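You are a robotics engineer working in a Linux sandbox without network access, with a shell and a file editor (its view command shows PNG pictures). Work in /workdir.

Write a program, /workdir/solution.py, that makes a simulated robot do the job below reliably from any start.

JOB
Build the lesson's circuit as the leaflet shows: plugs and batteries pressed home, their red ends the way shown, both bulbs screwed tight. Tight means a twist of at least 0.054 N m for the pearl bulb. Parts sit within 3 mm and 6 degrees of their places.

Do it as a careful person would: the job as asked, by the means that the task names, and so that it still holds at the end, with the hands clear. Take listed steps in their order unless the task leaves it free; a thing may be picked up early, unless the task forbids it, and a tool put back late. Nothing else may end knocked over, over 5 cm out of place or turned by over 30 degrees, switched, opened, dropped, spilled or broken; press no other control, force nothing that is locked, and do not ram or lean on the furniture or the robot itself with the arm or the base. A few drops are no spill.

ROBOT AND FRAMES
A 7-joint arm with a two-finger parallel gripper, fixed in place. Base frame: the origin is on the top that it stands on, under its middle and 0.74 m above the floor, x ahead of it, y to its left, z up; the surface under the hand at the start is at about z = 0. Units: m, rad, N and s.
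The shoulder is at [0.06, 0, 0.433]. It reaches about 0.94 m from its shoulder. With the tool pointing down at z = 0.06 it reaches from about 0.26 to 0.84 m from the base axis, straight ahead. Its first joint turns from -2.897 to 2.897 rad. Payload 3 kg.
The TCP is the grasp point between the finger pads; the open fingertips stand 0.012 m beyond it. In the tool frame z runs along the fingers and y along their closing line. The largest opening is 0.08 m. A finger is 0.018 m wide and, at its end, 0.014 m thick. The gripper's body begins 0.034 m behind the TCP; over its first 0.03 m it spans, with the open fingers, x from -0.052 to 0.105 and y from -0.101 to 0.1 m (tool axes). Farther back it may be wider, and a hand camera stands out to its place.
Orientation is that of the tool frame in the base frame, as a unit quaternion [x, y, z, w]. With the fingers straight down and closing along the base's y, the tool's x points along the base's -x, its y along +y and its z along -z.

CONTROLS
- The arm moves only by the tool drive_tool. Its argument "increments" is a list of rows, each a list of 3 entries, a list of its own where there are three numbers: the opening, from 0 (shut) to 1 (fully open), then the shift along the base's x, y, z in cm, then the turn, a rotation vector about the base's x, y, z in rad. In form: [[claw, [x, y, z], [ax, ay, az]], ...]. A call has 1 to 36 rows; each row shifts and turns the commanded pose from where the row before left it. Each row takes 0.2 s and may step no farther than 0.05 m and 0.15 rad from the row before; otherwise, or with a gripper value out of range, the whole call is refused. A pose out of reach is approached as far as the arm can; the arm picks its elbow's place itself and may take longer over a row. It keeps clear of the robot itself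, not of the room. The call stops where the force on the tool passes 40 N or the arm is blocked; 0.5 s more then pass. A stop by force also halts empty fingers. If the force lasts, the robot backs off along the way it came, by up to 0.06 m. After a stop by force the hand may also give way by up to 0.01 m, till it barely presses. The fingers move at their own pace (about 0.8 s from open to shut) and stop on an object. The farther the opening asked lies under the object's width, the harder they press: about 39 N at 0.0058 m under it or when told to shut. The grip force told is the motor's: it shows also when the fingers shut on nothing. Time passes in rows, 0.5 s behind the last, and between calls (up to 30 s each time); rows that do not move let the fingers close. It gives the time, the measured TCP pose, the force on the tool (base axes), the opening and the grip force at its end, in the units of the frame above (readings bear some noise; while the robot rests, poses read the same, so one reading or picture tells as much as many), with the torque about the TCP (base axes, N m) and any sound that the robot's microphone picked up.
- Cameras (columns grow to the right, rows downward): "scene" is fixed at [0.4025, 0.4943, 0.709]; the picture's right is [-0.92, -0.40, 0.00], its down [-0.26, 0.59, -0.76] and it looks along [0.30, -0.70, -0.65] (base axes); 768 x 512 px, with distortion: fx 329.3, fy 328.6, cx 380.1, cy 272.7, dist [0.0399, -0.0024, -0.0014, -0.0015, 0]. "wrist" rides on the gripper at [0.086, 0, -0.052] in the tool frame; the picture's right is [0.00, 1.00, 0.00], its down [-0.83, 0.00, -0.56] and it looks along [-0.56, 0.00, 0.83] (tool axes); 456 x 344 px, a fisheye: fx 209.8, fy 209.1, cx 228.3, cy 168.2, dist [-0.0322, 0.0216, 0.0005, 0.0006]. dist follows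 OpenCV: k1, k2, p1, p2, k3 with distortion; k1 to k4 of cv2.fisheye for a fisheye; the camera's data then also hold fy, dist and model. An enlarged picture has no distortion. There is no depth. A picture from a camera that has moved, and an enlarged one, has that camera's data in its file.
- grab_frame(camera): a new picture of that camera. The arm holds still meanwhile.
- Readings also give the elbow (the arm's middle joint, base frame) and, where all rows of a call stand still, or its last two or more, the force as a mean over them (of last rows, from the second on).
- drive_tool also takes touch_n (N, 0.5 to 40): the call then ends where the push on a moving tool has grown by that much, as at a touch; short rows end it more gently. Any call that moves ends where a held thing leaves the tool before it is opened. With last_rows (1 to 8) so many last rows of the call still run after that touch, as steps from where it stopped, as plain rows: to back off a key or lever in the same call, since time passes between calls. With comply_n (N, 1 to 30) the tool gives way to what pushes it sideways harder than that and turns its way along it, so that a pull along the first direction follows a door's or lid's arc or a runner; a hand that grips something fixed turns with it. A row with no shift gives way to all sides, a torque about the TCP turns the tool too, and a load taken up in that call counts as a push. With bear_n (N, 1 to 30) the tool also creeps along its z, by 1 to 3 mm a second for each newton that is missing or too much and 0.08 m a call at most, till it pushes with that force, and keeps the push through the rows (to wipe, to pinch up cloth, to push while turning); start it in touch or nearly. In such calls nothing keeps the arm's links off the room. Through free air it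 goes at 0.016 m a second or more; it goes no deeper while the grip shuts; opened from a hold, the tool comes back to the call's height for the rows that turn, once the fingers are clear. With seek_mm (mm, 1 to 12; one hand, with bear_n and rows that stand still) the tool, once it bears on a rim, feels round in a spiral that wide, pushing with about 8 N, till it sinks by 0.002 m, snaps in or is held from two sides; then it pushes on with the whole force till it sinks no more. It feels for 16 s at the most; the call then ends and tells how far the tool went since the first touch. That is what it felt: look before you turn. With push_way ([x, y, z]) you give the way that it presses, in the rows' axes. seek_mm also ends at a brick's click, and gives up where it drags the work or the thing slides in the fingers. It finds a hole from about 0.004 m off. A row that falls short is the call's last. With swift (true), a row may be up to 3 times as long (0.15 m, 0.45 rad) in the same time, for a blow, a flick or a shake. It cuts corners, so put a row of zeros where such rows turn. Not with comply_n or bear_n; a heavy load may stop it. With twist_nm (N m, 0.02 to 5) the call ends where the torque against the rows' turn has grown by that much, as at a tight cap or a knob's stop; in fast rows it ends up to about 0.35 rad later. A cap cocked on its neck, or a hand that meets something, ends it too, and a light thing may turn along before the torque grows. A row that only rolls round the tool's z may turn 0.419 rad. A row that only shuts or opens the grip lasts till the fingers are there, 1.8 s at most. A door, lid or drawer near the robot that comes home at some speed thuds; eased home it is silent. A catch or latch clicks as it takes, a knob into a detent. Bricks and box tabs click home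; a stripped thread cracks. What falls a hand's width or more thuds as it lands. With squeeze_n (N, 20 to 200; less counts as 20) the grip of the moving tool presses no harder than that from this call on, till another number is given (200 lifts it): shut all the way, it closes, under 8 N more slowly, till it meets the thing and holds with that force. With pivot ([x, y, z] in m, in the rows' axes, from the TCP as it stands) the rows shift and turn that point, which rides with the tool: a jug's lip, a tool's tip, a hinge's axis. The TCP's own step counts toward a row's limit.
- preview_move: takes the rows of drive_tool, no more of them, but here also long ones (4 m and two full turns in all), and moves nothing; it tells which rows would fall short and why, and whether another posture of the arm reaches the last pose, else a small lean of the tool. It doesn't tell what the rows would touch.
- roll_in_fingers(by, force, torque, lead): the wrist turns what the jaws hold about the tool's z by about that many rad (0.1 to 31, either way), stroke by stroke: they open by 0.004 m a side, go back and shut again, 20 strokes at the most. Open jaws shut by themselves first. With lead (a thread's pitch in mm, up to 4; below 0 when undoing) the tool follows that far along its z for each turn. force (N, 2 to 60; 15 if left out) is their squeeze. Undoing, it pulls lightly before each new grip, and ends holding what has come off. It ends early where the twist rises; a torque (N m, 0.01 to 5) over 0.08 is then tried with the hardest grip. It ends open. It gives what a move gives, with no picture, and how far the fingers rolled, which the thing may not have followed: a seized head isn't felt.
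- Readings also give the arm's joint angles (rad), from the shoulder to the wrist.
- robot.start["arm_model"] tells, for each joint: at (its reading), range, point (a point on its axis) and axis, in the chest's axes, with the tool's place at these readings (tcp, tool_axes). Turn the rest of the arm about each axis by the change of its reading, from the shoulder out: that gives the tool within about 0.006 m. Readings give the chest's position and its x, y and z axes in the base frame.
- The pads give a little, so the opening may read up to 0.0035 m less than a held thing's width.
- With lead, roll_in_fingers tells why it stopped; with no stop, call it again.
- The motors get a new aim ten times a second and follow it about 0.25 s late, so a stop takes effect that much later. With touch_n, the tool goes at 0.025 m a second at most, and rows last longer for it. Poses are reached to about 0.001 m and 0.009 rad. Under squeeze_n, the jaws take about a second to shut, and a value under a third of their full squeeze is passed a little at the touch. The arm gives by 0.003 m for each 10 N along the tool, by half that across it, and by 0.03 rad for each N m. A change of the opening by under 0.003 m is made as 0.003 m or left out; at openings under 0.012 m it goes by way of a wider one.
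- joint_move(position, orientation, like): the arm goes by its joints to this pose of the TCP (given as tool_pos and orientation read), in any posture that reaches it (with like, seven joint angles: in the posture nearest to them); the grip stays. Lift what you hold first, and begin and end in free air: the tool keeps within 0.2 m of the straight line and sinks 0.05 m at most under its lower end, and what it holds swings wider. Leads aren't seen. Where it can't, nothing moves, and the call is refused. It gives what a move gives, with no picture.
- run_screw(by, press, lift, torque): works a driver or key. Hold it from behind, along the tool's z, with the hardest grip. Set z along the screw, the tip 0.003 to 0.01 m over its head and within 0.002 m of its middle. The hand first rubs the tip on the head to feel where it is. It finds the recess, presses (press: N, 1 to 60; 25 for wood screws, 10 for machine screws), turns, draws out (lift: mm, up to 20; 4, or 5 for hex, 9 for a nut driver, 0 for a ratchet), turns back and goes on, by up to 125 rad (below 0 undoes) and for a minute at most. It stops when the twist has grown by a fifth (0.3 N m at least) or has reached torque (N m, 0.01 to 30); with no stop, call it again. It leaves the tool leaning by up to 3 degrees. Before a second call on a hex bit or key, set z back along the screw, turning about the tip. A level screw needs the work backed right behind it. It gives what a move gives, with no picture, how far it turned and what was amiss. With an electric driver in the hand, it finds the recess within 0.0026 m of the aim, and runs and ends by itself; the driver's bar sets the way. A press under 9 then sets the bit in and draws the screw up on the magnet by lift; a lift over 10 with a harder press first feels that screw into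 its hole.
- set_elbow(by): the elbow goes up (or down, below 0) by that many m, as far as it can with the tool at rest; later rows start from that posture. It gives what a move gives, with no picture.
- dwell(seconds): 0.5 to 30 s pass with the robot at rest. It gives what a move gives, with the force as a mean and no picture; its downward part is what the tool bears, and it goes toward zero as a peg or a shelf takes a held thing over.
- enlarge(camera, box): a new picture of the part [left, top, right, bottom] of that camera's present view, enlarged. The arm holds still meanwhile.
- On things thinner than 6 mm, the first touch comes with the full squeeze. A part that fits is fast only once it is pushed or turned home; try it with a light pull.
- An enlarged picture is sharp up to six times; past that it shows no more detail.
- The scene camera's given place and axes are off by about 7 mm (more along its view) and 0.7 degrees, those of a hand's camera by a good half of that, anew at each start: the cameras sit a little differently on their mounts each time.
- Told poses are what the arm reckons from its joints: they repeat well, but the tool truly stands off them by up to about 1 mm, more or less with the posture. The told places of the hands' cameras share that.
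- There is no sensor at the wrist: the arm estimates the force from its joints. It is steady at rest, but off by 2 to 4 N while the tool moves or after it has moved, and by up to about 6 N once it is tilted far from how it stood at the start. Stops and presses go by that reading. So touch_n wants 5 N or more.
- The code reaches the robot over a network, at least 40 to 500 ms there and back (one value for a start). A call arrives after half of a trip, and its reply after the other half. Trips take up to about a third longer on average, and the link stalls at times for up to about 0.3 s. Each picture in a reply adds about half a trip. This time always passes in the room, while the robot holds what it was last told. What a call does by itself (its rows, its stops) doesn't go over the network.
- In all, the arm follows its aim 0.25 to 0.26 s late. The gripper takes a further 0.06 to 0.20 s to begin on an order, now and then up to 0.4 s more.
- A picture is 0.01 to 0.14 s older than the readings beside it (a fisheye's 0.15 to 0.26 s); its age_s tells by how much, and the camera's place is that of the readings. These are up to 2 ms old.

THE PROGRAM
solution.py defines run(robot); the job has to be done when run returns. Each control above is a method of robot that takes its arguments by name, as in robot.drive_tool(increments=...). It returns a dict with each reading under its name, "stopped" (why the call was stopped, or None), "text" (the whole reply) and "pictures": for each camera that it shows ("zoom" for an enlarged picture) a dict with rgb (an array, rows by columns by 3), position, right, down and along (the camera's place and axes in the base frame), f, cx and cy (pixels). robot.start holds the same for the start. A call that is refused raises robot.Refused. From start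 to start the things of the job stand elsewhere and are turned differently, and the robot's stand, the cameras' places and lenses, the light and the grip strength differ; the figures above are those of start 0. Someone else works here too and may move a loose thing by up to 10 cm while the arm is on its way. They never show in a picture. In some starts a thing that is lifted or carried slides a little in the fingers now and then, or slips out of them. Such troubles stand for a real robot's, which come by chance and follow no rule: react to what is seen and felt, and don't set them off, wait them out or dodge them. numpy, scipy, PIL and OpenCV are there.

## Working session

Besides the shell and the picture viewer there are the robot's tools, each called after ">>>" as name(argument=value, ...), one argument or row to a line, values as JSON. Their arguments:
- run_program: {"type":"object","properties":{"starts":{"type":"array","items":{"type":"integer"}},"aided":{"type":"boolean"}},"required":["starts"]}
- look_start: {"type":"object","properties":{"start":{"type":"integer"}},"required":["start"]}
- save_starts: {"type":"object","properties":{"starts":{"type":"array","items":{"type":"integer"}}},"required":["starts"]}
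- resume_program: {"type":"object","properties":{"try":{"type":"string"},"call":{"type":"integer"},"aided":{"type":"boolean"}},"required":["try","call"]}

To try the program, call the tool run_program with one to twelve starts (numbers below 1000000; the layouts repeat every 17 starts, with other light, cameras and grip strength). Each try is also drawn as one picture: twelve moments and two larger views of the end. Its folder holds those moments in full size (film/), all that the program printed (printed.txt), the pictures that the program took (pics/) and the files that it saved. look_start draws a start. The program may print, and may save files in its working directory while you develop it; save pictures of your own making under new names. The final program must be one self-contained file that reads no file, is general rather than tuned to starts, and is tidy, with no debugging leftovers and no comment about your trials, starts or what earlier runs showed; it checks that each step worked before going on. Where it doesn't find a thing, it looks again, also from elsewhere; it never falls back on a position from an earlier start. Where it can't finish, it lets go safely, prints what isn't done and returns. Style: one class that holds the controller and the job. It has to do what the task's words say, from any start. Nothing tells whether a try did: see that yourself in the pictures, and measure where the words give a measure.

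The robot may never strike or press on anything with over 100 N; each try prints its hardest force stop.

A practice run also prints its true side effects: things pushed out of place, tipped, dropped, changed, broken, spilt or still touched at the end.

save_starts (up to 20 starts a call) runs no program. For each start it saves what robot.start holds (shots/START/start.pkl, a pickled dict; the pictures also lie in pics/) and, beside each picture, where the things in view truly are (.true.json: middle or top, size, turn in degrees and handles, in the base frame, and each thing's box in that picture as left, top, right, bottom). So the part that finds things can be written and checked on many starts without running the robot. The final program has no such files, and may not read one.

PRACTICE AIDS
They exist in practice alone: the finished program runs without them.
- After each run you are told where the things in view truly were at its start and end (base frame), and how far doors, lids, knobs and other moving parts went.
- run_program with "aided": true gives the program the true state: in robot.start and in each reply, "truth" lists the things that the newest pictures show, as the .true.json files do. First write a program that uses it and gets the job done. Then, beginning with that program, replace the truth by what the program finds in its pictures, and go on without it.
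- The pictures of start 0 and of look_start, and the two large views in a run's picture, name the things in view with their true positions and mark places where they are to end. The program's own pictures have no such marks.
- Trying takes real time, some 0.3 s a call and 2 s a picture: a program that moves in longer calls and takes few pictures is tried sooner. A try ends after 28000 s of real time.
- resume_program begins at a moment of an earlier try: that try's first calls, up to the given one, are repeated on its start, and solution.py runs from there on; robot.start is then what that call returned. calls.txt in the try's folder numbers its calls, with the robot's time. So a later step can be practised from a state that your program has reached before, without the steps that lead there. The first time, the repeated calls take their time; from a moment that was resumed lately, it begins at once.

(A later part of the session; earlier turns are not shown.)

>>> run_program(
  starts=[0,1,2,3,4,5,6,7,8,9,10,11],
  aided=true,
)

```text
start 0: the program ran to its end; ended at 1603 s after 913 calls; force stops 4, the hardest at 42 N; side effects: none; picture: runs/017_start0/film.png
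truly, at the start (base frame, m): circuit panel middle [0.369, -0.079, 0.021], turned -136.0 degrees; push switch plug middle [0.561, 0.066, 0.029], turned -135.0 degrees; fuse plug middle [0.581, 0.177, 0.025], turned -135.0 degrees; link plug middle [0.472, 0.156, 0.025], turned -135.0 degrees; white lamp plug middle [0.216, -0.279, 0.03], turned -135.0 degrees; yellow lamp plug middle [0.127, -0.189, 0.03], turned -135.0 degrees; resistor plug middle [0.674, 0.21, 0.011], turned -176.0 degrees; diode plug middle [0.516, 0.112, 0.03], turned -135.0 degrees; link plug middle [0.608, 0.283, 0.011], turned -141.0 degrees; resistor plug middle [0.752, 0.145, 0.011], turned -66.0 degrees; buzzer plug middle [0.171, -0.233, 0.028], turned -135.0 degrees; link plug middle [0.671, 0.087, 0.025], turned -135.0 degrees; pearl bulb middle [0.006, -0.298, 0.007], turned -22.0 degrees; pearl bulb middle [0.067, -0.368, 0.007], turned -140.0 degrees; battery middle [0.151, -0.344, 0.029], turned -135.0 degrees; battery middle [0.228, -0.356, 0.029], turned -135.0 degrees
truly, at the end (base frame, m): circuit panel middle [0.369, -0.079, 0.021], turned -136.0 degrees; push switch plug middle [0.508, -0.068, 0.033], turned -136.0 degrees; fuse plug middle [0.351, -0.217, 0.029], turned -136.0 degrees; link plug middle [0.453, -0.039, 0.029], turned 44.0 degrees; white lamp plug middle [0.389, -0.1, 0.034], turned 44.0 degrees; yellow lamp plug middle [0.326, -0.161, 0.034], turned -136.0 degrees; resistor plug middle [0.373, 0.044, 0.029], turned 44.0 degrees; diode plug middle [0.349, -0.058, 0.034], turned -136.0 degrees; link plug middle [0.245, -0.078, 0.029], turned -136.0 degrees; resistor plug middle [0.413, 0.002, 0.029], turned 44.0 degrees; buzzer plug middle [0.309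, -0.017, 0.032], turned -136.0 degrees; link plug middle [0.286, -0.119, 0.029], turned 44.0 degrees; pearl bulb middle [0.389, -0.1, 0.061], turned 89.0 degrees; pearl bulb middle [0.326, -0.161, 0.062], turned 17.0 degrees; battery middle [0.454, -0.119, 0.038], turned -137.0 degrees; battery middle [0.405, -0.166, 0.038], turned -137.0 degrees
Trying again: the link did not snap in.
Trying again: the link did not snap in.
Trying again: the link did not snap in.
Trying again: the link did not snap in.
END calls 913 pics 170 clock 1603 cpu 272 open 0

start 1: the program ran to its end; ended at 1695 s after 871 calls; force stops 0; side effects: none; picture: runs/017_start1/film.png
truly, at the start (base frame, m): circuit panel middle [0.334, 0.199, 0.021], turned -93.0 degrees; push switch plug middle [0.35, 0.444, 0.029], turned -90.0 degrees; fuse plug middle [0.445, 0.606, 0.011], turned 143.0 degrees; link plug middle [0.202, 0.643, 0.011], turned -74.0 degrees; white lamp plug middle [0.348, -0.049, 0.03], turned -91.0 degrees; yellow lamp plug middle [0.221, -0.048, 0.03], turned -91.0 degrees; resistor plug middle [0.314, 0.635, 0.011], turned 23.0 degrees; diode plug middle [0.286, 0.444, 0.03], turned -90.0 degrees; link plug middle [0.35, 0.536, 0.025], turned -90.0 degrees; resistor plug middle [0.413, 0.444, 0.025], turned -90.0 degrees; buzzer plug middle [0.284, -0.049, 0.028], turned -91.0 degrees; link plug middle [0.413, 0.536, 0.025], turned -90.0 degrees; pearl bulb middle [0.283, -0.234, 0.007], turned -84.0 degrees; pearl bulb middle [0.381, -0.224, 0.007], turned 166.0 degrees; battery middle [0.347, -0.141, 0.029], turned -91.0 degrees; battery middle [0.411, -0.096, 0.029], turned -91.0 degrees
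truly, at the end (base frame, m): circuit panel middle [0.334, 0.199, 0.021], turned -93.0 degrees; push switch plug middle [0.427, 0.302, 0.033], turned -93.0 degrees; fuse plug middle [0.415, 0.087, 0.029], turned 87.0 degrees; link plug middle [0.242, 0.116, 0.029], turned -93.0 degrees; white lamp plug middle [0.363, 0.197, 0.034], turned 87.0 degrees; yellow lamp plug middle [0.358, 0.11, 0.035], turned -93.0 degrees; resistor plug middle [0.252, 0.292, 0.029], turned -93.0 degrees; diode plug middle [0.305, 0.201, 0.034], turned -93.0 degrees; link plug middle [0.368, 0.286, 0.029], turned 87.0 degrees; resistor plug middle [0.31, 0.289, 0.029], turned 87.0 degrees; buzzer plug middle [0.247, 0.204, 0.033], turned -93.0 degrees; link plug middle [0.3, 0.113, 0.029], turned -93.0 degrees; pearl bulb middle [0.363, 0.197, 0.062], turned -81.0 degrees; pearl bulb middle [0.358, 0.11, 0.063], turned 8.0 degrees; battery middle [0.419, 0.16, 0.038], turned -93.0 degrees; battery middle [0.423, 0.228, 0.038], turned -94.0 degrees
END calls 871 pics 166 clock 1694 cpu 308 open 0

start 2: the program ran to its end; ended at 1088 s after 753 calls; force stops 6, the hardest at 60 N; side effects: none; picture: runs/017_start2/film.png
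truly, at the start (base frame, m): circuit panel middle [0.293, 0.258, 0.021], turned -91.0 degrees; push switch plug middle [0.3, 0.494, 0.029], turned -90.0 degrees; fuse plug middle [0.236, 0.586, 0.025], turned -90.0 degrees; link plug middle [0.193, 0.69, 0.011], turned -22.0 degrees; white lamp plug middle [0.148, -0.164, 0.011], turned 147.0 degrees; yellow lamp plug middle [0.173, 0.006, 0.03], turned -90.0 degrees; resistor plug middle [0.074, 0.577, 0.011], turned -55.0 degrees; diode plug middle [0.236, 0.494, 0.03], turned -90.0 degrees; link plug middle [0.294, 0.68, 0.011], turned -52.0 degrees; resistor plug middle [0.379, 0.68, 0.011], turned 24.0 degrees; buzzer plug middle [0.236, 0.006, 0.028], turned -90.0 degrees; link plug middle [0.363, 0.586, 0.025], turned -90.0 degrees; pearl bulb middle [0.235, -0.155, 0.007], turned -80.0 degrees; pearl bulb middle [0.309, -0.151, 0.007], turned 91.0 degrees; battery middle [0.3, -0.086, 0.029], turned -90.0 degrees; battery middle [0.363, -0.04, 0.029], turned -90.0 degrees
truly, at the end (base frame, m): circuit panel middle [0.294, 0.258, 0.021], turned -91.0 degrees; push switch plug middle [0.382, 0.365, 0.033], turned -91.0 degrees; fuse plug middle [0.379, 0.149, 0.03], turned -91.0 degrees; link plug middle [0.193, 0.69, 0.011], turned -22.0 degrees; white lamp plug middle [0.323, 0.258, 0.035], turned 89.0 degrees; yellow lamp plug middle [0.173, 0.006, 0.03], turned -90.0 degrees; resistor plug middle [0.074, 0.577, 0.011], turned -55.0 degrees; diode plug middle [0.236, 0.494, 0.03], turned -90.0 degrees; link plug middle [0.294, 0.68, 0.011], turned -52.0 degrees; resistor plug middle [0.379, 0.68, 0.011], turned 24.0 degrees; buzzer plug middle [0.236, 0.006, 0.028], turned -90.0 degrees; link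 plug middle [0.324, 0.346, 0.029], turned 89.0 degrees; pearl bulb middle [0.235, -0.155, 0.007], turned -80.0 degrees; battery middle [0.3, -0.086, 0.029], turned -90.0 degrees; battery middle [0.363, -0.04, 0.029], turned -90.0 degrees; lamp board middle [0.268, -0.04, 0.013], turned -90.0 degrees
Trying again: the fuse did not snap in.
Trying again: the fuse did not snap in.
Trying again: the fuse did not snap in.
Trying again: the fuse did not snap in.
Trying again: the fuse did not snap in.
Trying again: the fuse did not snap in.
Trying again: the fuse did not snap in.
Trying again: the fuse did not snap in.
Trying again: the fuse did not snap in.
Trying again: the fuse did not snap in.
Trying again: the fuse did not snap in.
Trying again: the fuse did not snap in.
Trying again: joint_move was refused: it found no way there; nothing moved.
Trying again: joint_move was refused: it found no way there; nothing moved.
Trying again: joint_move was refused: it found no way there; nothing moved.
Trying again: joint_move was refused: it found no way there; nothing moved.
Trying again: joint_move was refused: it found no way there; nothing moved.
Trying again: joint_move was refused: it found no way there; nothing moved.
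Trying again: joint_move was refused: it found no way there; nothing moved.
Trying again: joint_move was refused: it found no way there; nothing moved.
Trying again: joint_move was refused: it found no way there; nothing moved.
Trying again: joint_move was refused: it found no way there; nothing moved.
Trying again: joint_move was refused: it found no way there; nothing moved.
Trying again: joint_move was refused: it found no way there; nothing moved.
Trying again: joint_move was refused: it found no way there; nothing moved.
Trying again: joint_move was refused: it found no way there; nothing moved.
Trying again: joint_move was refused: it found no way there; nothing moved.
Trying again: joint_move was refused: it found no way there; nothing moved.
Trying again: joint_move was refused: it found no way there; nothing moved.
Giving up: joint_move was refused: it found no way there; nothing moved.
Not done: the yellow lamp of step 2.
Not done: the resistor of step 3.
Not done: the diode of step 3.
Not done: the link of step 3.
Not done: the resistor of step 4.
Not done: the buzzer of step 4.
Not done: the link of step 4.
Not done: the bulb of step 5.
Not done: the bulb of step 5.
Not done: the battery of step 6.
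Not done: the battery of step 6.
END calls 753 pics 126 clock 1087 cpu 188 open 11

start 3: the program ran to its end; ended at 3086 s after 1733 calls; force stops 21, the hardest at 62 N; side effects: none; picture: runs/017_start3/film.png
truly, at the start (base frame, m): circuit panel middle [0.302, 0.199, 0.021], turned -96.0 degrees; push switch plug middle [0.335, 0.634, 0.011], turned -171.0 degrees; fuse plug middle [0.286, 0.536, 0.025], turned -90.0 degrees; link plug middle [0.196, 0.627, 0.011], turned -92.0 degrees; white lamp plug middle [0.323, -0.244, 0.011], turned -94.0 degrees; yellow lamp plug middle [0.223, -0.044, 0.03], turned -90.0 degrees; resistor plug middle [0.26, 0.611, 0.011], turned 170.0 degrees; diode plug middle [0.286, 0.444, 0.03], turned -90.0 degrees; link plug middle [0.184, 0.492, 0.024], turned 90.0 degrees; resistor plug middle [0.413, 0.444, 0.025], turned -90.0 degrees; buzzer plug middle [0.286, -0.044, 0.028], turned -90.0 degrees; link plug middle [0.545, 0.558, 0.011], turned 107.0 degrees; pearl bulb middle [0.468, -0.051, 0.007], turned 5.0 degrees; pearl bulb middle [0.184, -0.203, 0.007], turned -164.0 degrees; battery middle [0.35, -0.136, 0.029], turned -90.0 degrees; battery middle [0.413, -0.09, 0.029], turned -90.0 degrees
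truly, at the end (base frame, m): circuit panel middle [0.302, 0.2, 0.021], turned -96.0 degrees; push switch plug middle [0.4, 0.298, 0.033], turned 84.0 degrees; fuse plug middle [0.377, 0.083, 0.029], turned 84.0 degrees; link plug middle [0.264, 0.115, 0.029], turned 84.0 degrees; white lamp plug middle [0.331, 0.197, 0.034], turned -96.0 degrees; yellow lamp plug middle [0.321, 0.109, 0.034], turned -96.0 degrees; resistor plug middle [0.225, 0.297, 0.029], turned 84.0 degrees; diode plug middle [0.273, 0.203, 0.034], turned -96.0 degrees; link plug middle [0.206, 0.122, 0.029], turned 84.0 degrees; resistor plug middle [0.283, 0.29, 0.029], turned -96.0 degrees; buzzer plug middle [0.216, 0.209, 0.032], turned -96.0 degrees; link plug middle [0.34, 0.284, 0.029], turned -96.0 degrees; pearl bulb middle [0.331, 0.196, 0.062], turned 47.0 degrees; pearl bulb middle [0.321, 0.109, 0.062], turned 150.0 degrees; battery middle [0.392, 0.224, 0.038], turned -96.0 degrees; battery middle [0.385, 0.156, 0.038], turned -96.0 degrees
Trying again: the white lamp did not snap in.
Trying again: the white lamp did not snap in.
Trying again: the white lamp did not snap in.
Trying again: the white lamp did not snap in.
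Trying again: the white lamp did not snap in.
Trying again: the white lamp did not snap in.
Trying again: the white lamp did not snap in.
Trying again: the white lamp did not snap in.
Trying again: the white lamp did not snap in.
Trying again: the white lamp did not snap in.
Trying again: the white lamp did not snap in.
Trying again: the white lamp did not snap in.
Trying again: the white lamp did not snap in.
Trying again: the white lamp did not snap in.
Trying again: the white lamp did not snap in.
Trying again: the white lamp did not snap in.
Trying again: the white lamp did not snap in.
Trying again: the white lamp did not snap in.
Trying again: the white lamp did not snap in.
Trying again: the link cannot be gripped.
Trying again: the link did not snap in.
Trying again: the link did not snap in.
END calls 1733 pics 358 clock 3085 cpu 589 open 0

start 4: the program ran to its end; ended at 1896 s after 1147 calls; force stops 7, the hardest at 44 N; side effects: none; picture: runs/017_start4/film.png
truly, at the start (base frame, m): circuit panel middle [0.32, 0.098, 0.021], turned -91.0 degrees; push switch plug middle [0.349, 0.336, 0.029], turned -92.0 degrees; fuse plug middle [0.294, 0.529, 0.011], turned -170.0 degrees; link plug middle [0.548, 0.517, 0.011], turned 92.0 degrees; white lamp plug middle [0.399, -0.334, 0.011], turned -167.0 degrees; yellow lamp plug middle [0.223, -0.144, 0.03], turned -90.0 degrees; resistor plug middle [0.213, 0.524, 0.011], turned 153.0 degrees; diode plug middle [0.285, 0.338, 0.03], turned -92.0 degrees; link plug middle [0.352, 0.428, 0.025], turned -92.0 degrees; resistor plug middle [0.412, 0.335, 0.025], turned -92.0 degrees; buzzer plug middle [0.286, -0.144, 0.028], turned -90.0 degrees; link plug middle [0.452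, 0.532, 0.011], turned 25.0 degrees; pearl bulb middle [0.162, -0.334, 0.007], turned 163.0 degrees; pearl bulb middle [0.262, -0.329, 0.007], turned -146.0 degrees; battery middle [0.35, -0.236, 0.029], turned -90.0 degrees; battery middle [0.413, -0.19, 0.029], turned -90.0 degrees
truly, at the end (base frame, m): circuit panel middle [0.32, 0.098, 0.021], turned -91.0 degrees; push switch plug middle [0.409, 0.204, 0.033], turned 89.0 degrees; fuse plug middle [0.404, -0.012, 0.029], turned 89.0 degrees; link plug middle [0.231, 0.012, 0.029], turned -91.0 degrees; white lamp plug middle [0.349, 0.097, 0.034], turned -91.0 degrees; yellow lamp plug middle [0.347, 0.009, 0.034], turned 89.0 degrees; resistor plug middle [0.235, 0.188, 0.029], turned -91.0 degrees; diode plug middle [0.291, 0.098, 0.034], turned -91.0 degrees; link plug middle [0.351, 0.185, 0.029], turned 89.0 degrees; resistor plug middle [0.293, 0.187, 0.029], turned 89.0 degrees; buzzer plug middle [0.233, 0.1, 0.033], turned -91.0 degrees; link plug middle [0.289, 0.01, 0.029], turned 89.0 degrees; pearl bulb middle [0.349, 0.097, 0.061], turned -163.0 degrees; pearl bulb middle [0.347, 0.009, 0.062], turned 49.0 degrees; battery middle [0.406, 0.062, 0.038], turned -92.0 degrees; battery middle [0.408, 0.13, 0.038], turned -92.0 degrees
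Trying again: the resistor did not snap in.
Trying again: the resistor did not snap in.
Trying again: the resistor did not snap in.
Trying again: the resistor did not snap in.
Trying again: the resistor did not snap in.
Trying again: the resistor did not snap in.
Trying again: the resistor did not snap in.
Trying again: the bulb does not go into its holes.
Trying again: the bulb does not go into its holes.
END calls 1147 pics 194 clock 1896 cpu 255 open 0

start 5: the program ran to its end; ended at 1918 s after 1055 calls; force stops 0; side effects: none; picture: runs/017_start5/film.png
truly, at the start (base frame, m): circuit panel middle [0.306, -0.18, 0.021], turned -136.0 degrees; push switch plug middle [0.491, -0.004, 0.029], turned -135.0 degrees; fuse plug middle [0.479, 0.22, 0.011], turned 170.0 degrees; link plug middle [0.401, 0.086, 0.025], turned -135.0 degrees; white lamp plug middle [0.146, -0.349, 0.03], turned -135.0 degrees; yellow lamp plug middle [0.056, -0.26, 0.03], turned -135.0 degrees; resistor plug middle [0.578, 0.183, 0.011], turned -22.0 degrees; diode plug middle [0.445, 0.041, 0.03], turned -135.0 degrees; link plug middle [0.617, 0.115, 0.011], turned 128.0 degrees; resistor plug middle [0.688, 0.053, 0.011], turned -56.0 degrees; buzzer plug middle [-0.061, -0.412, 0.011], turned 40.0 degrees; link plug middle [0.6, 0.016, 0.025], turned -135.0 degrees; pearl bulb middle [-0.009, -0.325, 0.027], turned 135.0 degrees; pearl bulb middle [-0.019, -0.417, 0.007], turned -164.0 degrees; battery middle [0.081, -0.414, 0.029], turned -135.0 degrees; battery middle [0.158, -0.426, 0.029], turned -135.0 degrees
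truly, at the end (base frame, m): circuit panel middle [0.306, -0.18, 0.021], turned -136.0 degrees; push switch plug middle [0.444, -0.167, 0.033], turned -136.0 degrees; fuse plug middle [0.289, -0.318, 0.029], turned 44.0 degrees; link plug middle [0.389, -0.14, 0.029], turned 44.0 degrees; white lamp plug middle [0.326, -0.201, 0.034], turned -136.0 degrees; yellow lamp plug middle [0.263, -0.263, 0.034], turned 44.0 degrees; resistor plug middle [0.308, -0.057, 0.029], turned 44.0 degrees; diode plug middle [0.285, -0.16, 0.034], turned -136.0 degrees; link plug middle [0.182, -0.179, 0.029], turned -136.0 degrees; resistor plug middle [0.348, -0.098, 0.029], turned 44.0 degrees; buzzer plug middle [0.245, -0.118, 0.032], turned -136.0 degrees; link plug middle [0.222, -0.221, 0.029], turned -136.0 degrees; pearl bulb middle [0.326, -0.201, 0.062], turned 178.0 degrees; pearl bulb middle [0.263, -0.263, 0.062], turned 165.0 degrees; battery middle [0.391, -0.219, 0.037], turned -136.0 degrees; battery middle [0.342, -0.267, 0.037], turned -135.0 degrees
Trying again: the battery slipped out of the fingers.
Trying again: the battery slipped out of the fingers.
END calls 1055 pics 201 clock 1918 cpu 353 open 0

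start 6: the program ran to its end; ended at 1973 s after 1222 calls; force stops 1, the hardest at 40 N; side effects: none; picture: runs/017_start6/film.png
truly, at the start (base frame, m): circuit panel middle [0.275, 0.298, 0.021], turned -87.0 degrees; push switch plug middle [0.35, 0.544, 0.029], turned -90.0 degrees; fuse plug middle [0.267, 0.732, 0.011], turned -95.0 degrees; link plug middle [0.223, 0.544, 0.025], turned -90.0 degrees; white lamp plug middle [0.34, 0.047, 0.03], turned -94.0 degrees; yellow lamp plug middle [0.214, 0.056, 0.03], turned -94.0 degrees; resistor plug middle [0.441, 0.691, 0.024], turned -6.0 degrees; diode plug middle [0.286, 0.544, 0.03], turned -90.0 degrees; link plug middle [0.358, 0.741, 0.011], turned 65.0 degrees; resistor plug middle [0.413, 0.544, 0.025], turned -90.0 degrees; buzzer plug middle [0.268, -0.128, 0.011], turned 84.0 degrees; link plug middle [0.183, 0.735, 0.011], turned 1.0 degrees; pearl bulb middle [0.298, -0.111, 0.007], turned -126.0 degrees; battery middle [0.334, -0.045, 0.029], turned -94.0 degrees; battery middle [0.4, -0.003, 0.029], turned -94.0 degrees; circuit leaflet middle [0.574, 0.31, 0.133], turned -90.0 degrees
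truly, at the end (base frame, m): circuit panel middle [0.275, 0.299, 0.021], turned -87.0 degrees; push switch plug middle [0.357, 0.411, 0.033], turned -87.0 degrees; fuse plug middle [0.367, 0.195, 0.03], turned -87.0 degrees; link plug middle [0.3, 0.388, 0.029], turned 93.0 degrees; white lamp plug middle [0.304, 0.3, 0.034], turned -87.0 degrees; yellow lamp plug middle [0.308, 0.212, 0.034], turned -87.0 degrees; resistor plug middle [0.184, 0.383, 0.029], turned 93.0 degrees; diode plug middle [0.246, 0.297, 0.034], turned -87.0 degrees; link plug middle [0.192, 0.207, 0.029], turned -87.0 degrees; resistor plug middle [0.242, 0.385, 0.029], turned 93.0 degrees; buzzer plug middle [0.188, 0.295, 0.032], turned -87.0 degrees; link plug middle [0.25, 0.209, 0.029], turned 93.0 degrees; pearl bulb middle [0.304, 0.3, 0.062], turned 175.0 degrees; pearl bulb middle [0.22, -0.102, 0.007], turned -66.0 degrees; battery middle [0.334, -0.045, 0.029], turned -94.0 degrees; battery middle [0.4, -0.003, 0.029], turned -94.0 degrees
Trying again: the link slipped out of the fingers.
Trying again: the resistor is not where it was.
Trying again: the resistor does not go into its holes.
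Trying again: the resistor does not go into its holes.
Trying again: the bulb cannot be gripped.
Trying again: the bulb cannot be gripped.
Trying again: the bulb cannot be gripped.
Trying again: the bulb cannot be gripped.
Trying again: the bulb cannot be gripped.
Trying again: the bulb cannot be gripped.
Trying again: the bulb cannot be gripped.
Trying again: the bulb cannot be gripped.
Trying again: the bulb cannot be gripped.
Trying again: the bulb cannot be gripped.
Trying again: the bulb cannot be gripped.
Trying again: the bulb cannot be gripped.
Trying again: the bulb cannot be gripped.
Trying again: the bulb cannot be gripped.
Trying again: the bulb cannot be gripped.
Trying again: the bulb cannot be gripped.
Trying again: the bulb cannot be gripped.
Trying again: the bulb cannot be gripped.
Trying again: the bulb cannot be gripped.
Trying again: the bulb cannot be gripped.
Trying again: the bulb cannot be gripped.
Trying again: joint_move was refused: it found no way there; nothing moved.
Trying again: the bulb cannot be gripped.
Trying again: the bulb cannot be gripped.
Trying again: the bulb cannot be gripped.
Giving up: the bulb cannot be gripped.
Not done: the bulb of step 5.
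Not done: the battery of step 6.
Not done: the battery of step 6.
END calls 1222 pics 241 clock 1973 cpu 414 open 3

start 7: the program ran to its end; ended at 2277 s after 1296 calls; force stops 16, the hardest at 44 N; side effects: none; picture: runs/017_start7/film.png
truly, at the start (base frame, m): circuit panel middle [0.31, 0.206, 0.021], turned -92.0 degrees; push switch plug middle [0.351, 0.442, 0.029], turned -89.0 degrees; fuse plug middle [0.49, 0.438, 0.011], turned -66.0 degrees; link plug middle [0.329, 0.622, 0.011], turned 2.0 degrees; white lamp plug middle [0.243, -0.285, 0.011], turned -22.0 degrees; yellow lamp plug middle [0.235, -0.025, 0.03], turned -102.0 degrees; resistor plug middle [0.206, 0.634, 0.011], turned -158.0 degrees; diode plug middle [0.287, 0.441, 0.03], turned -89.0 degrees; link plug middle [0.349, 0.534, 0.025], turned -89.0 degrees; resistor plug middle [0.414, 0.443, 0.025], turned -89.0 degrees; buzzer plug middle [0.296, -0.038, 0.028], turned -102.0 degrees; link plug middle [0.437, 0.627, 0.011], turned 177.0 degrees; pearl bulb middle [0.185, -0.217, 0.007], turned 131.0 degrees; pearl bulb middle [0.348, -0.226, 0.007], turned -125.0 degrees; battery middle [0.34, -0.142, 0.029], turned -102.0 degrees; battery middle [0.411, -0.11, 0.029], turned -102.0 degrees
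truly, at the end (base frame, m): circuit panel middle [0.31, 0.206, 0.021], turned -92.0 degrees; push switch plug middle [0.4, 0.312, 0.033], turned 88.0 degrees; fuse plug middle [0.394, 0.096, 0.029], turned 88.0 degrees; link plug middle [0.279, 0.119, 0.029], turned -92.0 degrees; white lamp plug middle [0.339, 0.205, 0.034], turned 88.0 degrees; yellow lamp plug middle [0.337, 0.117, 0.034], turned -92.0 degrees; resistor plug middle [0.226, 0.297, 0.029], turned 88.0 degrees; diode plug middle [0.281, 0.207, 0.034], turned -92.0 degrees; link plug middle [0.342, 0.294, 0.029], turned 88.0 degrees; resistor plug middle [0.284, 0.295, 0.029], turned 88.0 degrees; buzzer plug middle [0.223, 0.209, 0.032], turned -92.0 degrees; link plug middle [0.221, 0.121, 0.029], turned -92.0 degrees; pearl bulb middle [0.337, 0.117, 0.062], turned 91.0 degrees; pearl bulb middle [0.339, 0.205, 0.062], turned 111.0 degrees; battery middle [0.397, 0.17, 0.038], turned -91.0 degrees; battery middle [0.398, 0.238, 0.038], turned -91.0 degrees
Trying again: the white lamp did not snap in.
Trying again: the white lamp did not snap in.
Trying again: the white lamp did not snap in.
Trying again: the white lamp did not snap in.
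Trying again: the white lamp did not snap in.
Trying again: the white lamp did not snap in.
Trying again: the white lamp did not snap in.
Trying again: the white lamp did not snap in.
Trying again: the white lamp did not snap in.
Trying again: the white lamp did not snap in.
Trying again: the white lamp did not snap in.
Trying again: the white lamp did not snap in.
Trying again: the white lamp did not snap in.
Trying again: the white lamp did not snap in.
Trying again: the white lamp did not snap in.
Trying again: the white lamp did not snap in.
END calls 1296 pics 247 clock 2277 cpu 422 open 0

start 8: the program ran to its end; ended at 2112 s after 1156 calls; force stops 5, the hardest at 43 N; side effects: none; picture: runs/017_start8/film.png
truly, at the start (base frame, m): circuit panel middle [0.434, 0.006, 0.021], turned -135.0 degrees; push switch plug middle [0.632, 0.137, 0.029], turned -135.0 degrees; fuse plug middle [0.729, 0.299, 0.011], turned -37.0 degrees; link plug middle [0.678, 0.379, 0.011], turned -111.0 degrees; white lamp plug middle [0.287, -0.208, 0.03], turned -135.0 degrees; yellow lamp plug middle [0.197, -0.118, 0.03], turned -135.0 degrees; resistor plug middle [0.607, 0.292, 0.025], turned -135.0 degrees; diode plug middle [0.587, 0.182, 0.03], turned -135.0 degrees; link plug middle [0.697, 0.202, 0.025], turned -135.0 degrees; resistor plug middle [0.677, 0.093, 0.025], turned -135.0 degrees; link plug middle [0.811, 0.224, 0.011], turned 82.0 degrees; pearl bulb middle [0.21, -0.38, 0.007], turned -153.0 degrees; pearl bulb middle [0.158, -0.318, 0.007], turned -143.0 degrees; battery middle [0.222, -0.273, 0.029], turned -135.0 degrees; battery middle [0.299, -0.285, 0.029], turned -135.0 degrees; circuit leaflet middle [0.564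, -0.24, 0.133], turned -136.0 degrees
truly, at the end (base frame, m): circuit panel middle [0.434, 0.005, 0.021], turned -136.0 degrees; push switch plug middle [0.572, 0.018, 0.033], turned 44.0 degrees; fuse plug middle [0.417, -0.133, 0.029], turned -136.0 degrees; link plug middle [0.351, -0.036, 0.029], turned 44.0 degrees; white lamp plug middle [0.454, -0.016, 0.034], turned -136.0 degrees; yellow lamp plug middle [0.391, -0.078, 0.034], turned -136.0 degrees; resistor plug middle [0.476, 0.087, 0.029], turned 44.0 degrees; diode plug middle [0.413, 0.026, 0.034], turned -136.0 degrees; link plug middle [0.517, 0.046, 0.029], turned 44.0 degrees; resistor plug middle [0.436, 0.129, 0.029], turned 44.0 degrees; buzzer plug middle [0.373, 0.067, 0.032], turned -136.0 degrees; link plug middle [0.31, 0.005, 0.029], turned -136.0 degrees; pearl bulb middle [0.391, -0.078, 0.062], turned -173.0 degrees; pearl bulb middle [0.454, -0.016, 0.062], turned -6.0 degrees; battery middle [0.519, -0.034, 0.038], turned -135.0 degrees; battery middle [0.471, -0.082, 0.039], turned -135.0 degrees
Trying again: the yellow lamp did not snap in.
Trying again: the yellow lamp did not snap in.
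Trying again: the yellow lamp did not snap in.
Trying again: the yellow lamp did not snap in.
Trying again: a move was stopped: the held thing left the tool; the commanded pose is now the measured one.
Trying again: the bulb slipped out of the fingers.
Trying again: the battery cannot be gripped.
Trying again: the battery cannot be gripped.
Trying again: the battery cannot be gripped.
Trying again: the battery cannot be gripped.
END calls 1156 pics 222 clock 2112 cpu 500 open 0

start 9: the program ran to its end; ended at 1562 s after 836 calls; force stops 10, the hardest at 42 N; side effects: none; picture: runs/017_start9/film.png
truly, at the start (base frame, m): circuit panel middle [0.294, 0.257, 0.021], turned -88.0 degrees; push switch plug middle [0.3, 0.494, 0.029], turned -90.0 degrees; fuse plug middle [0.332, 0.695, 0.011], turned 1.0 degrees; link plug middle [0.173, 0.494, 0.025], turned -90.0 degrees; white lamp plug middle [0.3, 0.006, 0.03], turned -90.0 degrees; yellow lamp plug middle [0.173, 0.006, 0.03], turned -90.0 degrees; resistor plug middle [0.247, 0.682, 0.011], turned -136.0 degrees; diode plug middle [0.236, 0.494, 0.03], turned -90.0 degrees; link plug middle [0.169, 0.694, 0.018], turned -1.0 degrees; resistor plug middle [0.363, 0.494, 0.025], turned -90.0 degrees; buzzer plug middle [0.149, -0.186, 0.011], turned -91.0 degrees; link plug middle [0.462, 0.589, 0.011], turned 130.0 degrees; pearl bulb middle [0.391, -0.167, 0.007], turned -92.0 degrees; pearl bulb middle [0.274, -0.162, 0.007], turned -79.0 degrees; battery middle [0.3, -0.086, 0.029], turned -90.0 degrees; battery middle [0.363, -0.04, 0.029], turned -90.0 degrees
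truly, at the end (base frame, m): circuit panel middle [0.294, 0.258, 0.021], turned -88.0 degrees; push switch plug middle [0.377, 0.369, 0.033], turned -88.0 degrees; fuse plug middle [0.386, 0.153, 0.029], turned 92.0 degrees; link plug middle [0.32, 0.347, 0.029], turned 92.0 degrees; white lamp plug middle [0.323, 0.259, 0.034], turned 92.0 degrees; yellow lamp plug middle [0.173, 0.006, 0.03], turned -90.0 degrees; resistor plug middle [0.247, 0.682, 0.011], turned -136.0 degrees; diode plug middle [0.236, 0.494, 0.03], turned -90.0 degrees; link plug middle [0.169, 0.694, 0.018], turned -1.0 degrees; resistor plug middle [0.363, 0.494, 0.025], turned -90.0 degrees; buzzer plug middle [0.149, -0.186, 0.011], turned -91.0 degrees; link plug middle [0.462, 0.589, 0.011], turned 130.0 degrees; pearl bulb middle [0.391, -0.167, 0.007], turned -92.0 degrees; battery middle [0.3, -0.086, 0.029], turned -90.0 degrees; battery middle [0.363, -0.04, 0.029], turned -90.0 degrees; lamp board middle [0.268, -0.04, 0.013], turned -90.0 degrees
Trying again: the fuse did not snap in.
Trying again: the fuse did not snap in.
Trying again: the fuse did not snap in.
Trying again: the fuse did not snap in.
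Trying again: the fuse did not snap in.
Trying again: the fuse did not snap in.
Trying again: the fuse did not snap in.
Trying again: the fuse did not snap in.
Trying again: the fuse did not snap in.
Trying again: the fuse did not snap in.
Trying again: the fuse did not snap in.
Trying again: the fuse did not snap in.
Trying again: the fuse did not snap in.
Trying again: the fuse did not snap in.
Trying again: joint_move was refused: it found no way there; nothing moved.
Trying again: the hand did not get where it was sent.
Trying again: joint_move was refused: it found no way there; nothing moved.
Trying again: the hand did not get where it was sent.
Trying again: joint_move was refused: it found no way there; nothing moved.
Trying again: the hand did not get where it was sent.
Trying again: joint_move was refused: it found no way there; nothing moved.
Trying again: the hand did not get where it was sent.
Trying again: the hand did not get where it was sent.
Trying again: the hand did not get where it was sent.
Trying again: the hand did not get where it was sent.
Trying again: the hand did not get where it was sent.
Trying again: the hand did not get where it was sent.
Trying again: the hand did not get where it was sent.
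Trying again: the hand did not get where it was sent.
Giving up: the hand did not get where it was sent.
Not done: the yellow lamp of step 2.
Not done: the resistor of step 3.
Not done: the diode of step 3.
Not done: the link of step 3.
Not done: the resistor of step 4.
Not done: the buzzer of step 4.
Not done: the link of step 4.
Not done: the bulb of step 5.
Not done: the bulb of step 5.
Not done: the battery of step 6.
Not done: the battery of step 6.
END calls 836 pics 149 clock 1562 cpu 198 open 11

start 10: the program ran to its end; ended at 3635 s after 1625 calls; force stops 3, the hardest at 52 N; side effects: none; picture: runs/017_start10/film.png
truly, at the start (base frame, m): circuit panel middle [0.264, 0.101, 0.021], turned -96.0 degrees; push switch plug middle [0.3, 0.344, 0.029], turned -90.0 degrees; fuse plug middle [0.229, 0.534, 0.011], turned -85.0 degrees; link plug middle [0.153, 0.533, 0.011], turned 3.0 degrees; white lamp plug middle [0.3, -0.144, 0.03], turned -90.0 degrees; yellow lamp plug middle [0.173, -0.144, 0.03], turned -90.0 degrees; resistor plug middle [0.173, 0.436, 0.025], turned -90.0 degrees; diode plug middle [0.236, 0.344, 0.03], turned -90.0 degrees; link plug middle [0.294, 0.53, 0.011], turned 178.0 degrees; resistor plug middle [0.363, 0.344, 0.025], turned -90.0 degrees; buzzer plug middle [0.236, -0.144, 0.028], turned -90.0 degrees; link plug middle [0.387, 0.533, 0.011], turned -21.0 degrees; pearl bulb middle [0.138, -0.3, 0.007], turned 30.0 degrees; battery middle [0.3, -0.236, 0.029], turned -90.0 degrees; battery middle [0.363, -0.19, 0.029], turned -90.0 degrees; circuit leaflet middle [0.524, 0.104, 0.133], turned -91.0 degrees
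truly, at the end (base frame, m): circuit panel middle [0.264, 0.101, 0.021], turned -96.0 degrees; push switch plug middle [0.363, 0.199, 0.033], turned -96.0 degrees; fuse plug middle [0.339, -0.016, 0.03], turned 84.0 degrees; link plug middle [0.226, 0.016, 0.029], turned -96.0 degrees; white lamp plug middle [0.293, 0.098, 0.035], turned -96.0 degrees; yellow lamp plug middle [0.283, 0.01, 0.034], turned -96.0 degrees; resistor plug middle [0.187, 0.198, 0.029], turned -96.0 degrees; diode plug middle [0.235, 0.104, 0.034], turned -96.0 degrees; link plug middle [0.324, 0.38, 0.033], turned 94.0 degrees; resistor plug middle [0.245, 0.192, 0.029], turned 84.0 degrees; buzzer plug middle [0.178, 0.111, 0.032], turned -96.0 degrees; link plug middle [0.303, 0.185, 0.029], turned -96.0 degrees; pearl bulb middle [0.138, -0.3, 0.007], turned 30.0 degrees; plug board middle [0.269, 0.39, 0.011], turned -90.0 degrees; circuit leaflet middle [0.524, 0.104, 0.133], turned -91.0 degrees; orange t-shirt middle [0.238, 0.707, 0.026], its own corners (two of the hem, then the upper outer ends) [[0.183, 0.684, 0.006], [0.209, 0.731, 0.002], [0.247, 0.673, 0.001], [0.237, 0.853, 0.007]], the middle of its top edge [0.278, 0.745, 0.002], 20% lying open
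Trying again: joint_move was refused: it found no way there; nothing moved.
Trying again: the buzzer did not snap in.
Trying again: the link is not where it was.
Trying again: the hand did not get where it was sent.
Trying again: the hand did not get where it was sent.
Trying again: the hand did not get where it was sent.
Trying again: the hand did not get where it was sent.
Trying again: joint_move was refused: it found no way there; nothing moved.
Trying again: the hand did not get where it was sent.
Trying again: the hand did not get where it was sent.
Trying again: the hand did not get where it was sent.
Trying again: the hand did not get where it was sent.
Trying again: the hand did not get where it was sent.
Trying again: the hand did not get where it was sent.
Trying again: the hand did not get where it was sent.
Trying again: the hand did not get where it was sent.
Trying again: the hand did not get where it was sent.
Trying again: the hand did not get where it was sent.
Trying again: the hand did not get where it was sent.
Trying again: the hand did not get where it was sent.
Trying again: the hand did not get where it was sent.
Trying again: the hand did not get where it was sent.
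Trying again: the hand did not get where it was sent.
Trying again: the hand did not get where it was sent.
Trying again: the hand did not get where it was sent.
Trying again: the hand did not get where it was sent.
Trying again: the hand did not get where it was sent.
Trying again: the hand did not get where it was sent.
Trying again: the hand did not get where it was sent.
Giving up: the hand did not get where it was sent.
Not done: the link of step 4.
Not done: the bulb of step 5.
Not done: the bulb of step 5.
Not done: the battery of step 6.
Not done: the battery of step 6.
END calls 1625 pics 283 clock 3634 cpu 944 open 5

start 11: the program ran to its end; ended at 1745 s after 935 calls; force stops 0; side effects: none; picture: runs/017_start11/film.png
truly, at the start (base frame, m): circuit panel middle [0.329, 0.195, 0.021], turned -90.0 degrees; push switch plug middle [0.342, 0.438, 0.029], turned -89.0 degrees; fuse plug middle [0.278, 0.53, 0.025], turned -89.0 degrees; link plug middle [0.258, 0.618, 0.011], turned 161.0 degrees; white lamp plug middle [0.361, -0.239, 0.011], turned -39.0 degrees; yellow lamp plug middle [0.223, -0.044, 0.03], turned -90.0 degrees; resistor plug middle [0.373, 0.624, 0.011], turned 126.0 degrees; diode plug middle [0.278, 0.438, 0.03], turned -89.0 degrees; link plug middle [0.456, 0.637, 0.011], turned -63.0 degrees; resistor plug middle [0.405, 0.439, 0.025], turned -89.0 degrees; buzzer plug middle [0.286, -0.044, 0.028], turned -90.0 degrees; link plug middle [0.405, 0.531, 0.025], turned -89.0 degrees; pearl bulb middle [0.266, -0.204, 0.007], turned 101.0 degrees; pearl bulb middle [0.19, -0.243, 0.007], turned 177.0 degrees; battery middle [0.35, -0.136, 0.029], turned -90.0 degrees; battery middle [0.413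, -0.09, 0.029], turned -90.0 degrees
truly, at the end (base frame, m): circuit panel middle [0.329, 0.195, 0.021], turned -90.0 degrees; push switch plug middle [0.416, 0.303, 0.033], turned -90.0 degrees; fuse plug middle [0.417, 0.087, 0.029], turned -90.0 degrees; link plug middle [0.243, 0.106, 0.029], turned -90.0 degrees; white lamp plug middle [0.358, 0.195, 0.034], turned -90.0 degrees; yellow lamp plug middle [0.359, 0.107, 0.035], turned 90.0 degrees; resistor plug middle [0.242, 0.283, 0.029], turned 90.0 degrees; diode plug middle [0.3, 0.195, 0.034], turned -90.0 degrees; link plug middle [0.301, 0.106, 0.029], turned 90.0 degrees; resistor plug middle [0.3, 0.283, 0.029], turned 90.0 degrees; buzzer plug middle [0.242, 0.195, 0.032], turned -90.0 degrees; link plug middle [0.358, 0.283, 0.029], turned 90.0 degrees; pearl bulb middle [0.359, 0.107, 0.063], turned 103.0 degrees; pearl bulb middle [0.358, 0.195, 0.062], turned 42.0 degrees; battery middle [0.416, 0.161, 0.038], turned -90.0 degrees; battery middle [0.416, 0.229, 0.038], turned -90.0 degrees
Trying again: the resistor slipped out of the fingers.
Trying again: the link did not let the fingers past.
END calls 935 pics 181 clock 1745 cpu 362 open 0
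```

```bash
cd /workdir/runs && for s in 0 2 3 7; do echo "== $s"; n=$(grep -n "did not snap" 017_start$s/trace.txt | head -1 | cut -d: -f1); sed -n "$((n-15)),$((n+3))p" 017_start$s/trace.txt | cut -c1-135; done
```

```text
== 0
[623 991s]    lower left 6.0 F [ 0.3 -1.5 -0.7]
[626 994s]       drive_tool z 59.5 F [ 0.1 -0.5  0.4] gap 53.0 stopped in row 3: the force on the tool changed by as much a  
[626 994s]    lower left 6.0 F [ 0.1 -0.5  0.4]
[629 997s]       drive_tool z 58.5 F [ 3.9  1.3 -0.9] gap 53.0 stopped in row 3: the force on the tool changed by as much a  
[629 997s]    lower left 5.0 F [ 3.9  1.3 -0.9]
[633 1000s]    held agree 0.93 gap 53.0 change [ 0.  -0.1 -0.5 -0.9 -2.  -0.3]
[634 1000s]    board agree 0.98 n 62 moved [-0.  -0.4  0.   0.   0.  -0.2]
[637 1004s]       drive_tool z 59.0 F [ 0.3 -0.2 -1.4] gap 53.0 stopped in row 4: the force on the tool changed by as much a  
[637 1004s]    lower left 5.9 F [ 0.3 -0.2 -1.4]
[640 1007s]       drive_tool z 54.4 F [ 0.   1.4 -1.2] gap 53.0 stopped in row 3: the force on the tool changed by as much a  
[640 1007s]    lower left 1.3 F [ 0.   1.4 -1.2]
[642 1010s] PRESS link
[648 1018s]    confirm agree 0.84 n 127 moved [ 0.6  0.2  0.9  6.   6.3 -4.4]
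[653 1026s]       drive_tool z 64.4 F [ 0.1 -0.4  1.5] gap 23.8 stopped in row 1: the force on the tool passed its limit at   
[654 1027s]    push False above home 5.6
Trying again: the link did not snap in.
[659 1035s] !! truth link plug [0.246, -0.078, 0.034] tilt 1 yaw -136.0
[659 1035s]    refind False agree 0.53
[666 1045s]    standing link 5.0 agree 0.94
== 2
[239 436s]       drive_tool z 57.8 F [-1.3  3.2 -0.9] gap 23.8 stopped in row 2: the force on the tool passed its limit at  snap 
[240 437s]    push True above home -1.2
[241 439s] PICK fuse w54 ^0 at [235.3 585.1  44.5] arm 0.0 
[245 444s]    confirm agree 0.89 n 191 moved [-0.1 -0.3 -0.1 -0.1 -3.7  1.2]
[247 449s]    lower left -0.3 F [-0.8  1.6  1.5]
[251 454s]    held agree 0.86 gap 53.0 change [-0.7 -1.   0.3 -1.4  8.2 -2. ]
[251 454s] PUT entry v0 at [377.1 148.5  56.2] arm 0.3
[256 460s]    held agree 0.90 gap 53.0 change [ 0.4 -0.  -0.4  0.7 -5.2  0.5]
[257 460s]    board agree 0.83 n 205 moved [ 0.1  0.  -0.2  0.3  0.2 -1. ]
[259 464s]       drive_tool z 57.7 F [-0.4  1.2  1.5] gap 53.0 stopped in row 4: the force on the tool changed by as much a  
[259 464s]    lower left 2.1 F [-0.4  1.2  1.5]
[261 467s] PRESS fuse
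[265 470s]    confirm agree 0.91 n 191 moved [ 0.2  0.3 -0.4  1.1 -2.3  0. ]
[272 481s]       drive_tool z 63.7 F [-0.1  1.1  1.2] gap 24.0 stopped in row 2: the force on the tool passed its limit at   
[273 482s]    push False above home 4.9
Trying again: the fuse did not snap in.
[277 487s]    refind False agree 0.72
[284 497s]    standing fuse 4.9 agree 0.86
[284 497s] PRESS fuse
== 3
[483 900s] !! truth white lamp plug [0.384, 0.551, 0.033] tilt 90 yaw 90.0
[486 903s] inspect [-360.    45.6] [('white lamp', [388.0, 550.4, 33.0], [0.0, 1.0, 0.0], 7.3)] lead 0.00
[486 903s] PICK white lamp w54 ^49 at [397.9 550.4  41.4] arm 0.5 
[494 920s]    confirm agree 0.83 n 128 moved [-0.7 -0.4 -0.  -0.2  0.7  0.9]
[496 924s]    lower left 0.3 F [-2.1 -0.3  1.3]
[500 929s]    held agree 0.84 gap 53.1 change [-0.1 -0.6  0.2 -1.4  2.4 -1.3]
[500 929s] PUT entry v40 at [341.1 193.8  53.3] arm 0.4
[509 943s]    held agree 0.84 gap 53.1 change [ 0.1  1.1  0.6 -7.  18.9  2.3]
[510 943s]    board agree 0.67 n 325 moved [-0.9 -0.4 -0.4 -0.1 -1.2 -0.2]
[512 946s]       drive_tool z 56.9 F [-2.4 -1.   2.3] gap 53.1 stopped in row 4: the force on the tool changed by as much a  
[512 946s]    lower left 3.6 F [-2.4 -1.   2.3]
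[514 949s] PRESS white lamp
[518 954s]    confirm agree 0.75 n 132 moved [ 0.1 -0.  -0.  -0.2  1.   1.8]
[523 962s]       drive_tool z 64.7 F [-0.5 -0.3  1.5] gap 24.0 stopped in row 2: the force on the tool passed its limit at   
[524 963s]    push False above home 5.9
Trying again: the white lamp did not snap in.
[528 969s] !! truth white lamp plug [0.331, 0.196, 0.039] tilt 1 yaw -96.0
[528 969s]    refind False agree 0.68
[535 979s]    standing white lamp 5.6 agree 0.85
== 7
[406 732s]    push True above home -0.4
[408 734s] PICK white lamp w54 ^44 at [ 247.  -276.7   17.4] arm 2.1 
[414 743s]    confirm agree 0.83 n 126 moved [-0.  -0.6 -0.  -0.8 -1.4  0. ]
[416 747s]    lower left 0.2 F [-1.2 -0.3  2.7]
[420 752s]    held agree 0.77 gap 54.0 change [-0.9 -0.4  0.6  4.3  4.7 -1. ]
[420 752s] PUT entry v45 at [347.8 204.3  49.7] arm 0.8
[422 754s]    refused joint_move was refused: it found no way there; nothing moved
[428 763s]    held agree 0.85 gap 54.0 change [  0.9   0.8  -1.1  -8.5 -10.7   4.5]
[429 763s]    board agree 0.73 n 213 moved [-0.1 -0.4 -0.  -0.5  0.7  3.8]
[432 767s]       drive_tool z 53.3 F [-1.7 -1.4  2.8] gap 54.0 stopped in row 3: the force on the tool changed by as much a  
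[432 767s]    lower left 3.7 F [-1.7 -1.4  2.8]
[434 771s] PRESS white lamp
[438 776s]    confirm agree 0.73 n 132 moved [-0.2  0.6  0.1 -0.   1.2  0.4]
[444 785s]       drive_tool z 64.5 F [-2.3  0.3  3.9] gap 24.4 stopped in row 2: the force on the tool passed its limit at   
[445 786s]    push False above home 5.8
Trying again: the white lamp did not snap in.
[449 791s] !! truth white lamp plug [0.34, 0.205, 0.039] tilt 1 yaw 88.0
[449 791s]    refind False agree 0.66
[456 801s]    standing white lamp 5.4 agree 0.83
```

```bash
cd /workdir/runs && grep -h "passed its limit" 017_start*/trace.txt | cut -c1-125 | awk '{print}' | sed 's/stopped in//; s/the force on the tool passed its limit at//' | awk 'NR%3==0' | head -30; sed -n '/^65[0-4] /p' 017_start0/calls.txt; cat ../runs/0{10,11,12}*/printed.txt 2>/dev/null | grep -i -m12 "snap\|chatter"
```

```text
[701 1099s]       drive_tool z 63.0 F [-0.1 -0.9  1.6] gap 24.5  row 2:   
[818 1631s]       drive_tool z 58.9 F [-0.7  3.  -1.3] gap 53.2  row 3:   
[272 481s]       drive_tool z 63.7 F [-0.1  1.1  1.2] gap 24.0  row 2:    
[366 612s]       drive_tool z 62.0 F [0.4 1.  3.9] gap 24.2  row 2:    
[544 993s]       drive_tool z 64.3 F [-0.8 -0.5  2.7] gap 23.7  row 2:    
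[609 1083s]       drive_tool z 63.3 F [0.4 1.2 4. ] gap 23.8  row 2:    
[675 1173s]       drive_tool z 62.8 F [ 0.2 -0.1  2.8] gap 23.8  row 2:   
[763 1297s]       drive_tool z 62.8 F [-0.7 -0.5  4.3] gap 23.7  row 2:   
[830 1388s]       drive_tool z 62.6 F [ 0.3 -1.2  3.9] gap 23.7  row 2:   
[897 1478s]       drive_tool z 62.5 F [-0.1  0.6  2.7] gap 24.2  row 2:   
[1506 2490s]       drive_tool z 65.1 F [-0.9 -1.3  3.5] gap 24.3  row 2:  
[595 995s]       drive_tool z 63.1 F [-0.3  1.8  3.1] gap 24.0  row 2:    
[667 1095s]       drive_tool z 62.6 F [0.4 2.1 6.1] gap 24.0  row 2:    
[712 1024s]       drive_tool z 59.3 F [0.2 0.8 0.2] gap 24.1  row 2:   sna
[487 845s]       drive_tool z 63.6 F [-0.2  0.2  2.4] gap 24.4  row 2:    
[553 932s]       drive_tool z 63.1 F [-1.8 -1.5  5.2] gap 24.2  row 2:    
[619 1020s]       drive_tool z 62.7 F [-0.3  1.2  3.8] gap 24.4  row 2:   
[685 1109s]       drive_tool z 62.5 F [-1.  -0.6  6.3] gap 24.3  row 2:   
[752 1200s]       drive_tool z 62.3 F [0.4 0.  1.6] gap 23.8  row 2:    
[381 607s]       drive_tool z 62.9 F [-0.7 -0.9  3.8] gap 23.9  row 2:    
[450 697s]       drive_tool z 62.1 F [ 0.  -0.2  3.7] gap 23.7  row 2:    
[377 770s]       drive_tool z 63.6 F [ 0.8 -0.8  3.7] gap 23.9  row 2:    
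[444 878s]       drive_tool z 62.6 F [2.2 1.4 4.6] gap 24.3  row 2:    
[534 1026s]       drive_tool z 62.4 F [ 2.1 -1.6  3.6] gap 23.9  row 2:   
650 1020.3 s drive_tool
651 1023.9 s drive_tool
652 1024.9 s drive_tool
653 1026.0 s drive_tool
654 1026.8 s drive_tool
down t 20.1 p [0.3096, 0.2882, 0.0425] F [-2.1, -3.2, 11.6] T [0.35, 0.01, 0.07] g 0.0533 34.6  ['heard: snap']
```

```bash
cd /workdir/runs && for s in 0 1 2 3 4 5 6 7 8 9 10 11; do echo -n "$s: "; awk '/PRESS/{p="P"} /PUT home/{p="H"} / snap $/{match($0,/F \[[^]]*\]/); f=substr($0,RSTART+3,RLENGTH-4); n=split(f,a," "); printf "%s%d ",p,a[n]} /push False/{printf "%sx ",p}' 017_start$s/trace.txt; echo; done
```

```text
0: H17 H11 H10 H12 H12 P12 H13 H14 P14 H11 Px Px Px Px P15 H8 H10 
1: P12 P10 H13 H10 H12 H13 H12 H16 H11 H12 P13 H6 H10 
2: P0 Px Px Px Px Px Px Px Px Px Px Px Px Px H0 P9 
3: H13 H13 P13 Px Px Px Px Px Px Px Px Px Px Px Px Px Px Px Px Px Px Px P0 H10 H17 H12 H12 H11 H11 Px Px P15 H8 H10 
4: H14 H14 H17 P12 H14 H14 H13 H14 Px Px Px Px Px Px Px P14 H14 P19 H12 H11 
5: P11 P11 H11 H10 H9 P11 H11 H10 H11 H12 P12 H8 H4 
6: H12 H11 H12 H12 H10 H12 H12 H12 P0 H11 P10 
7: H16 H11 H13 Px Px Px Px Px Px Px Px Px Px Px Px Px Px Px Px P20 H12 H14 H5 H14 H4 H11 P11 H9 H11 
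8: H17 H10 H16 H13 Hx Px Px Px Px P15 H19 H14 P15 H13 H13 P13 H8 H17 
9: P14 Px Px Px Px Px Px Px Px Px Px Px Px Px Px P16 H12 H13 
10: H13 H11 P11 H12 P0 H13 H13 H15 H10 Px P21 
11: P14 P12 H11 H13 H13 H21 H13 H7 H14 H13 P14 H10 H7 
```

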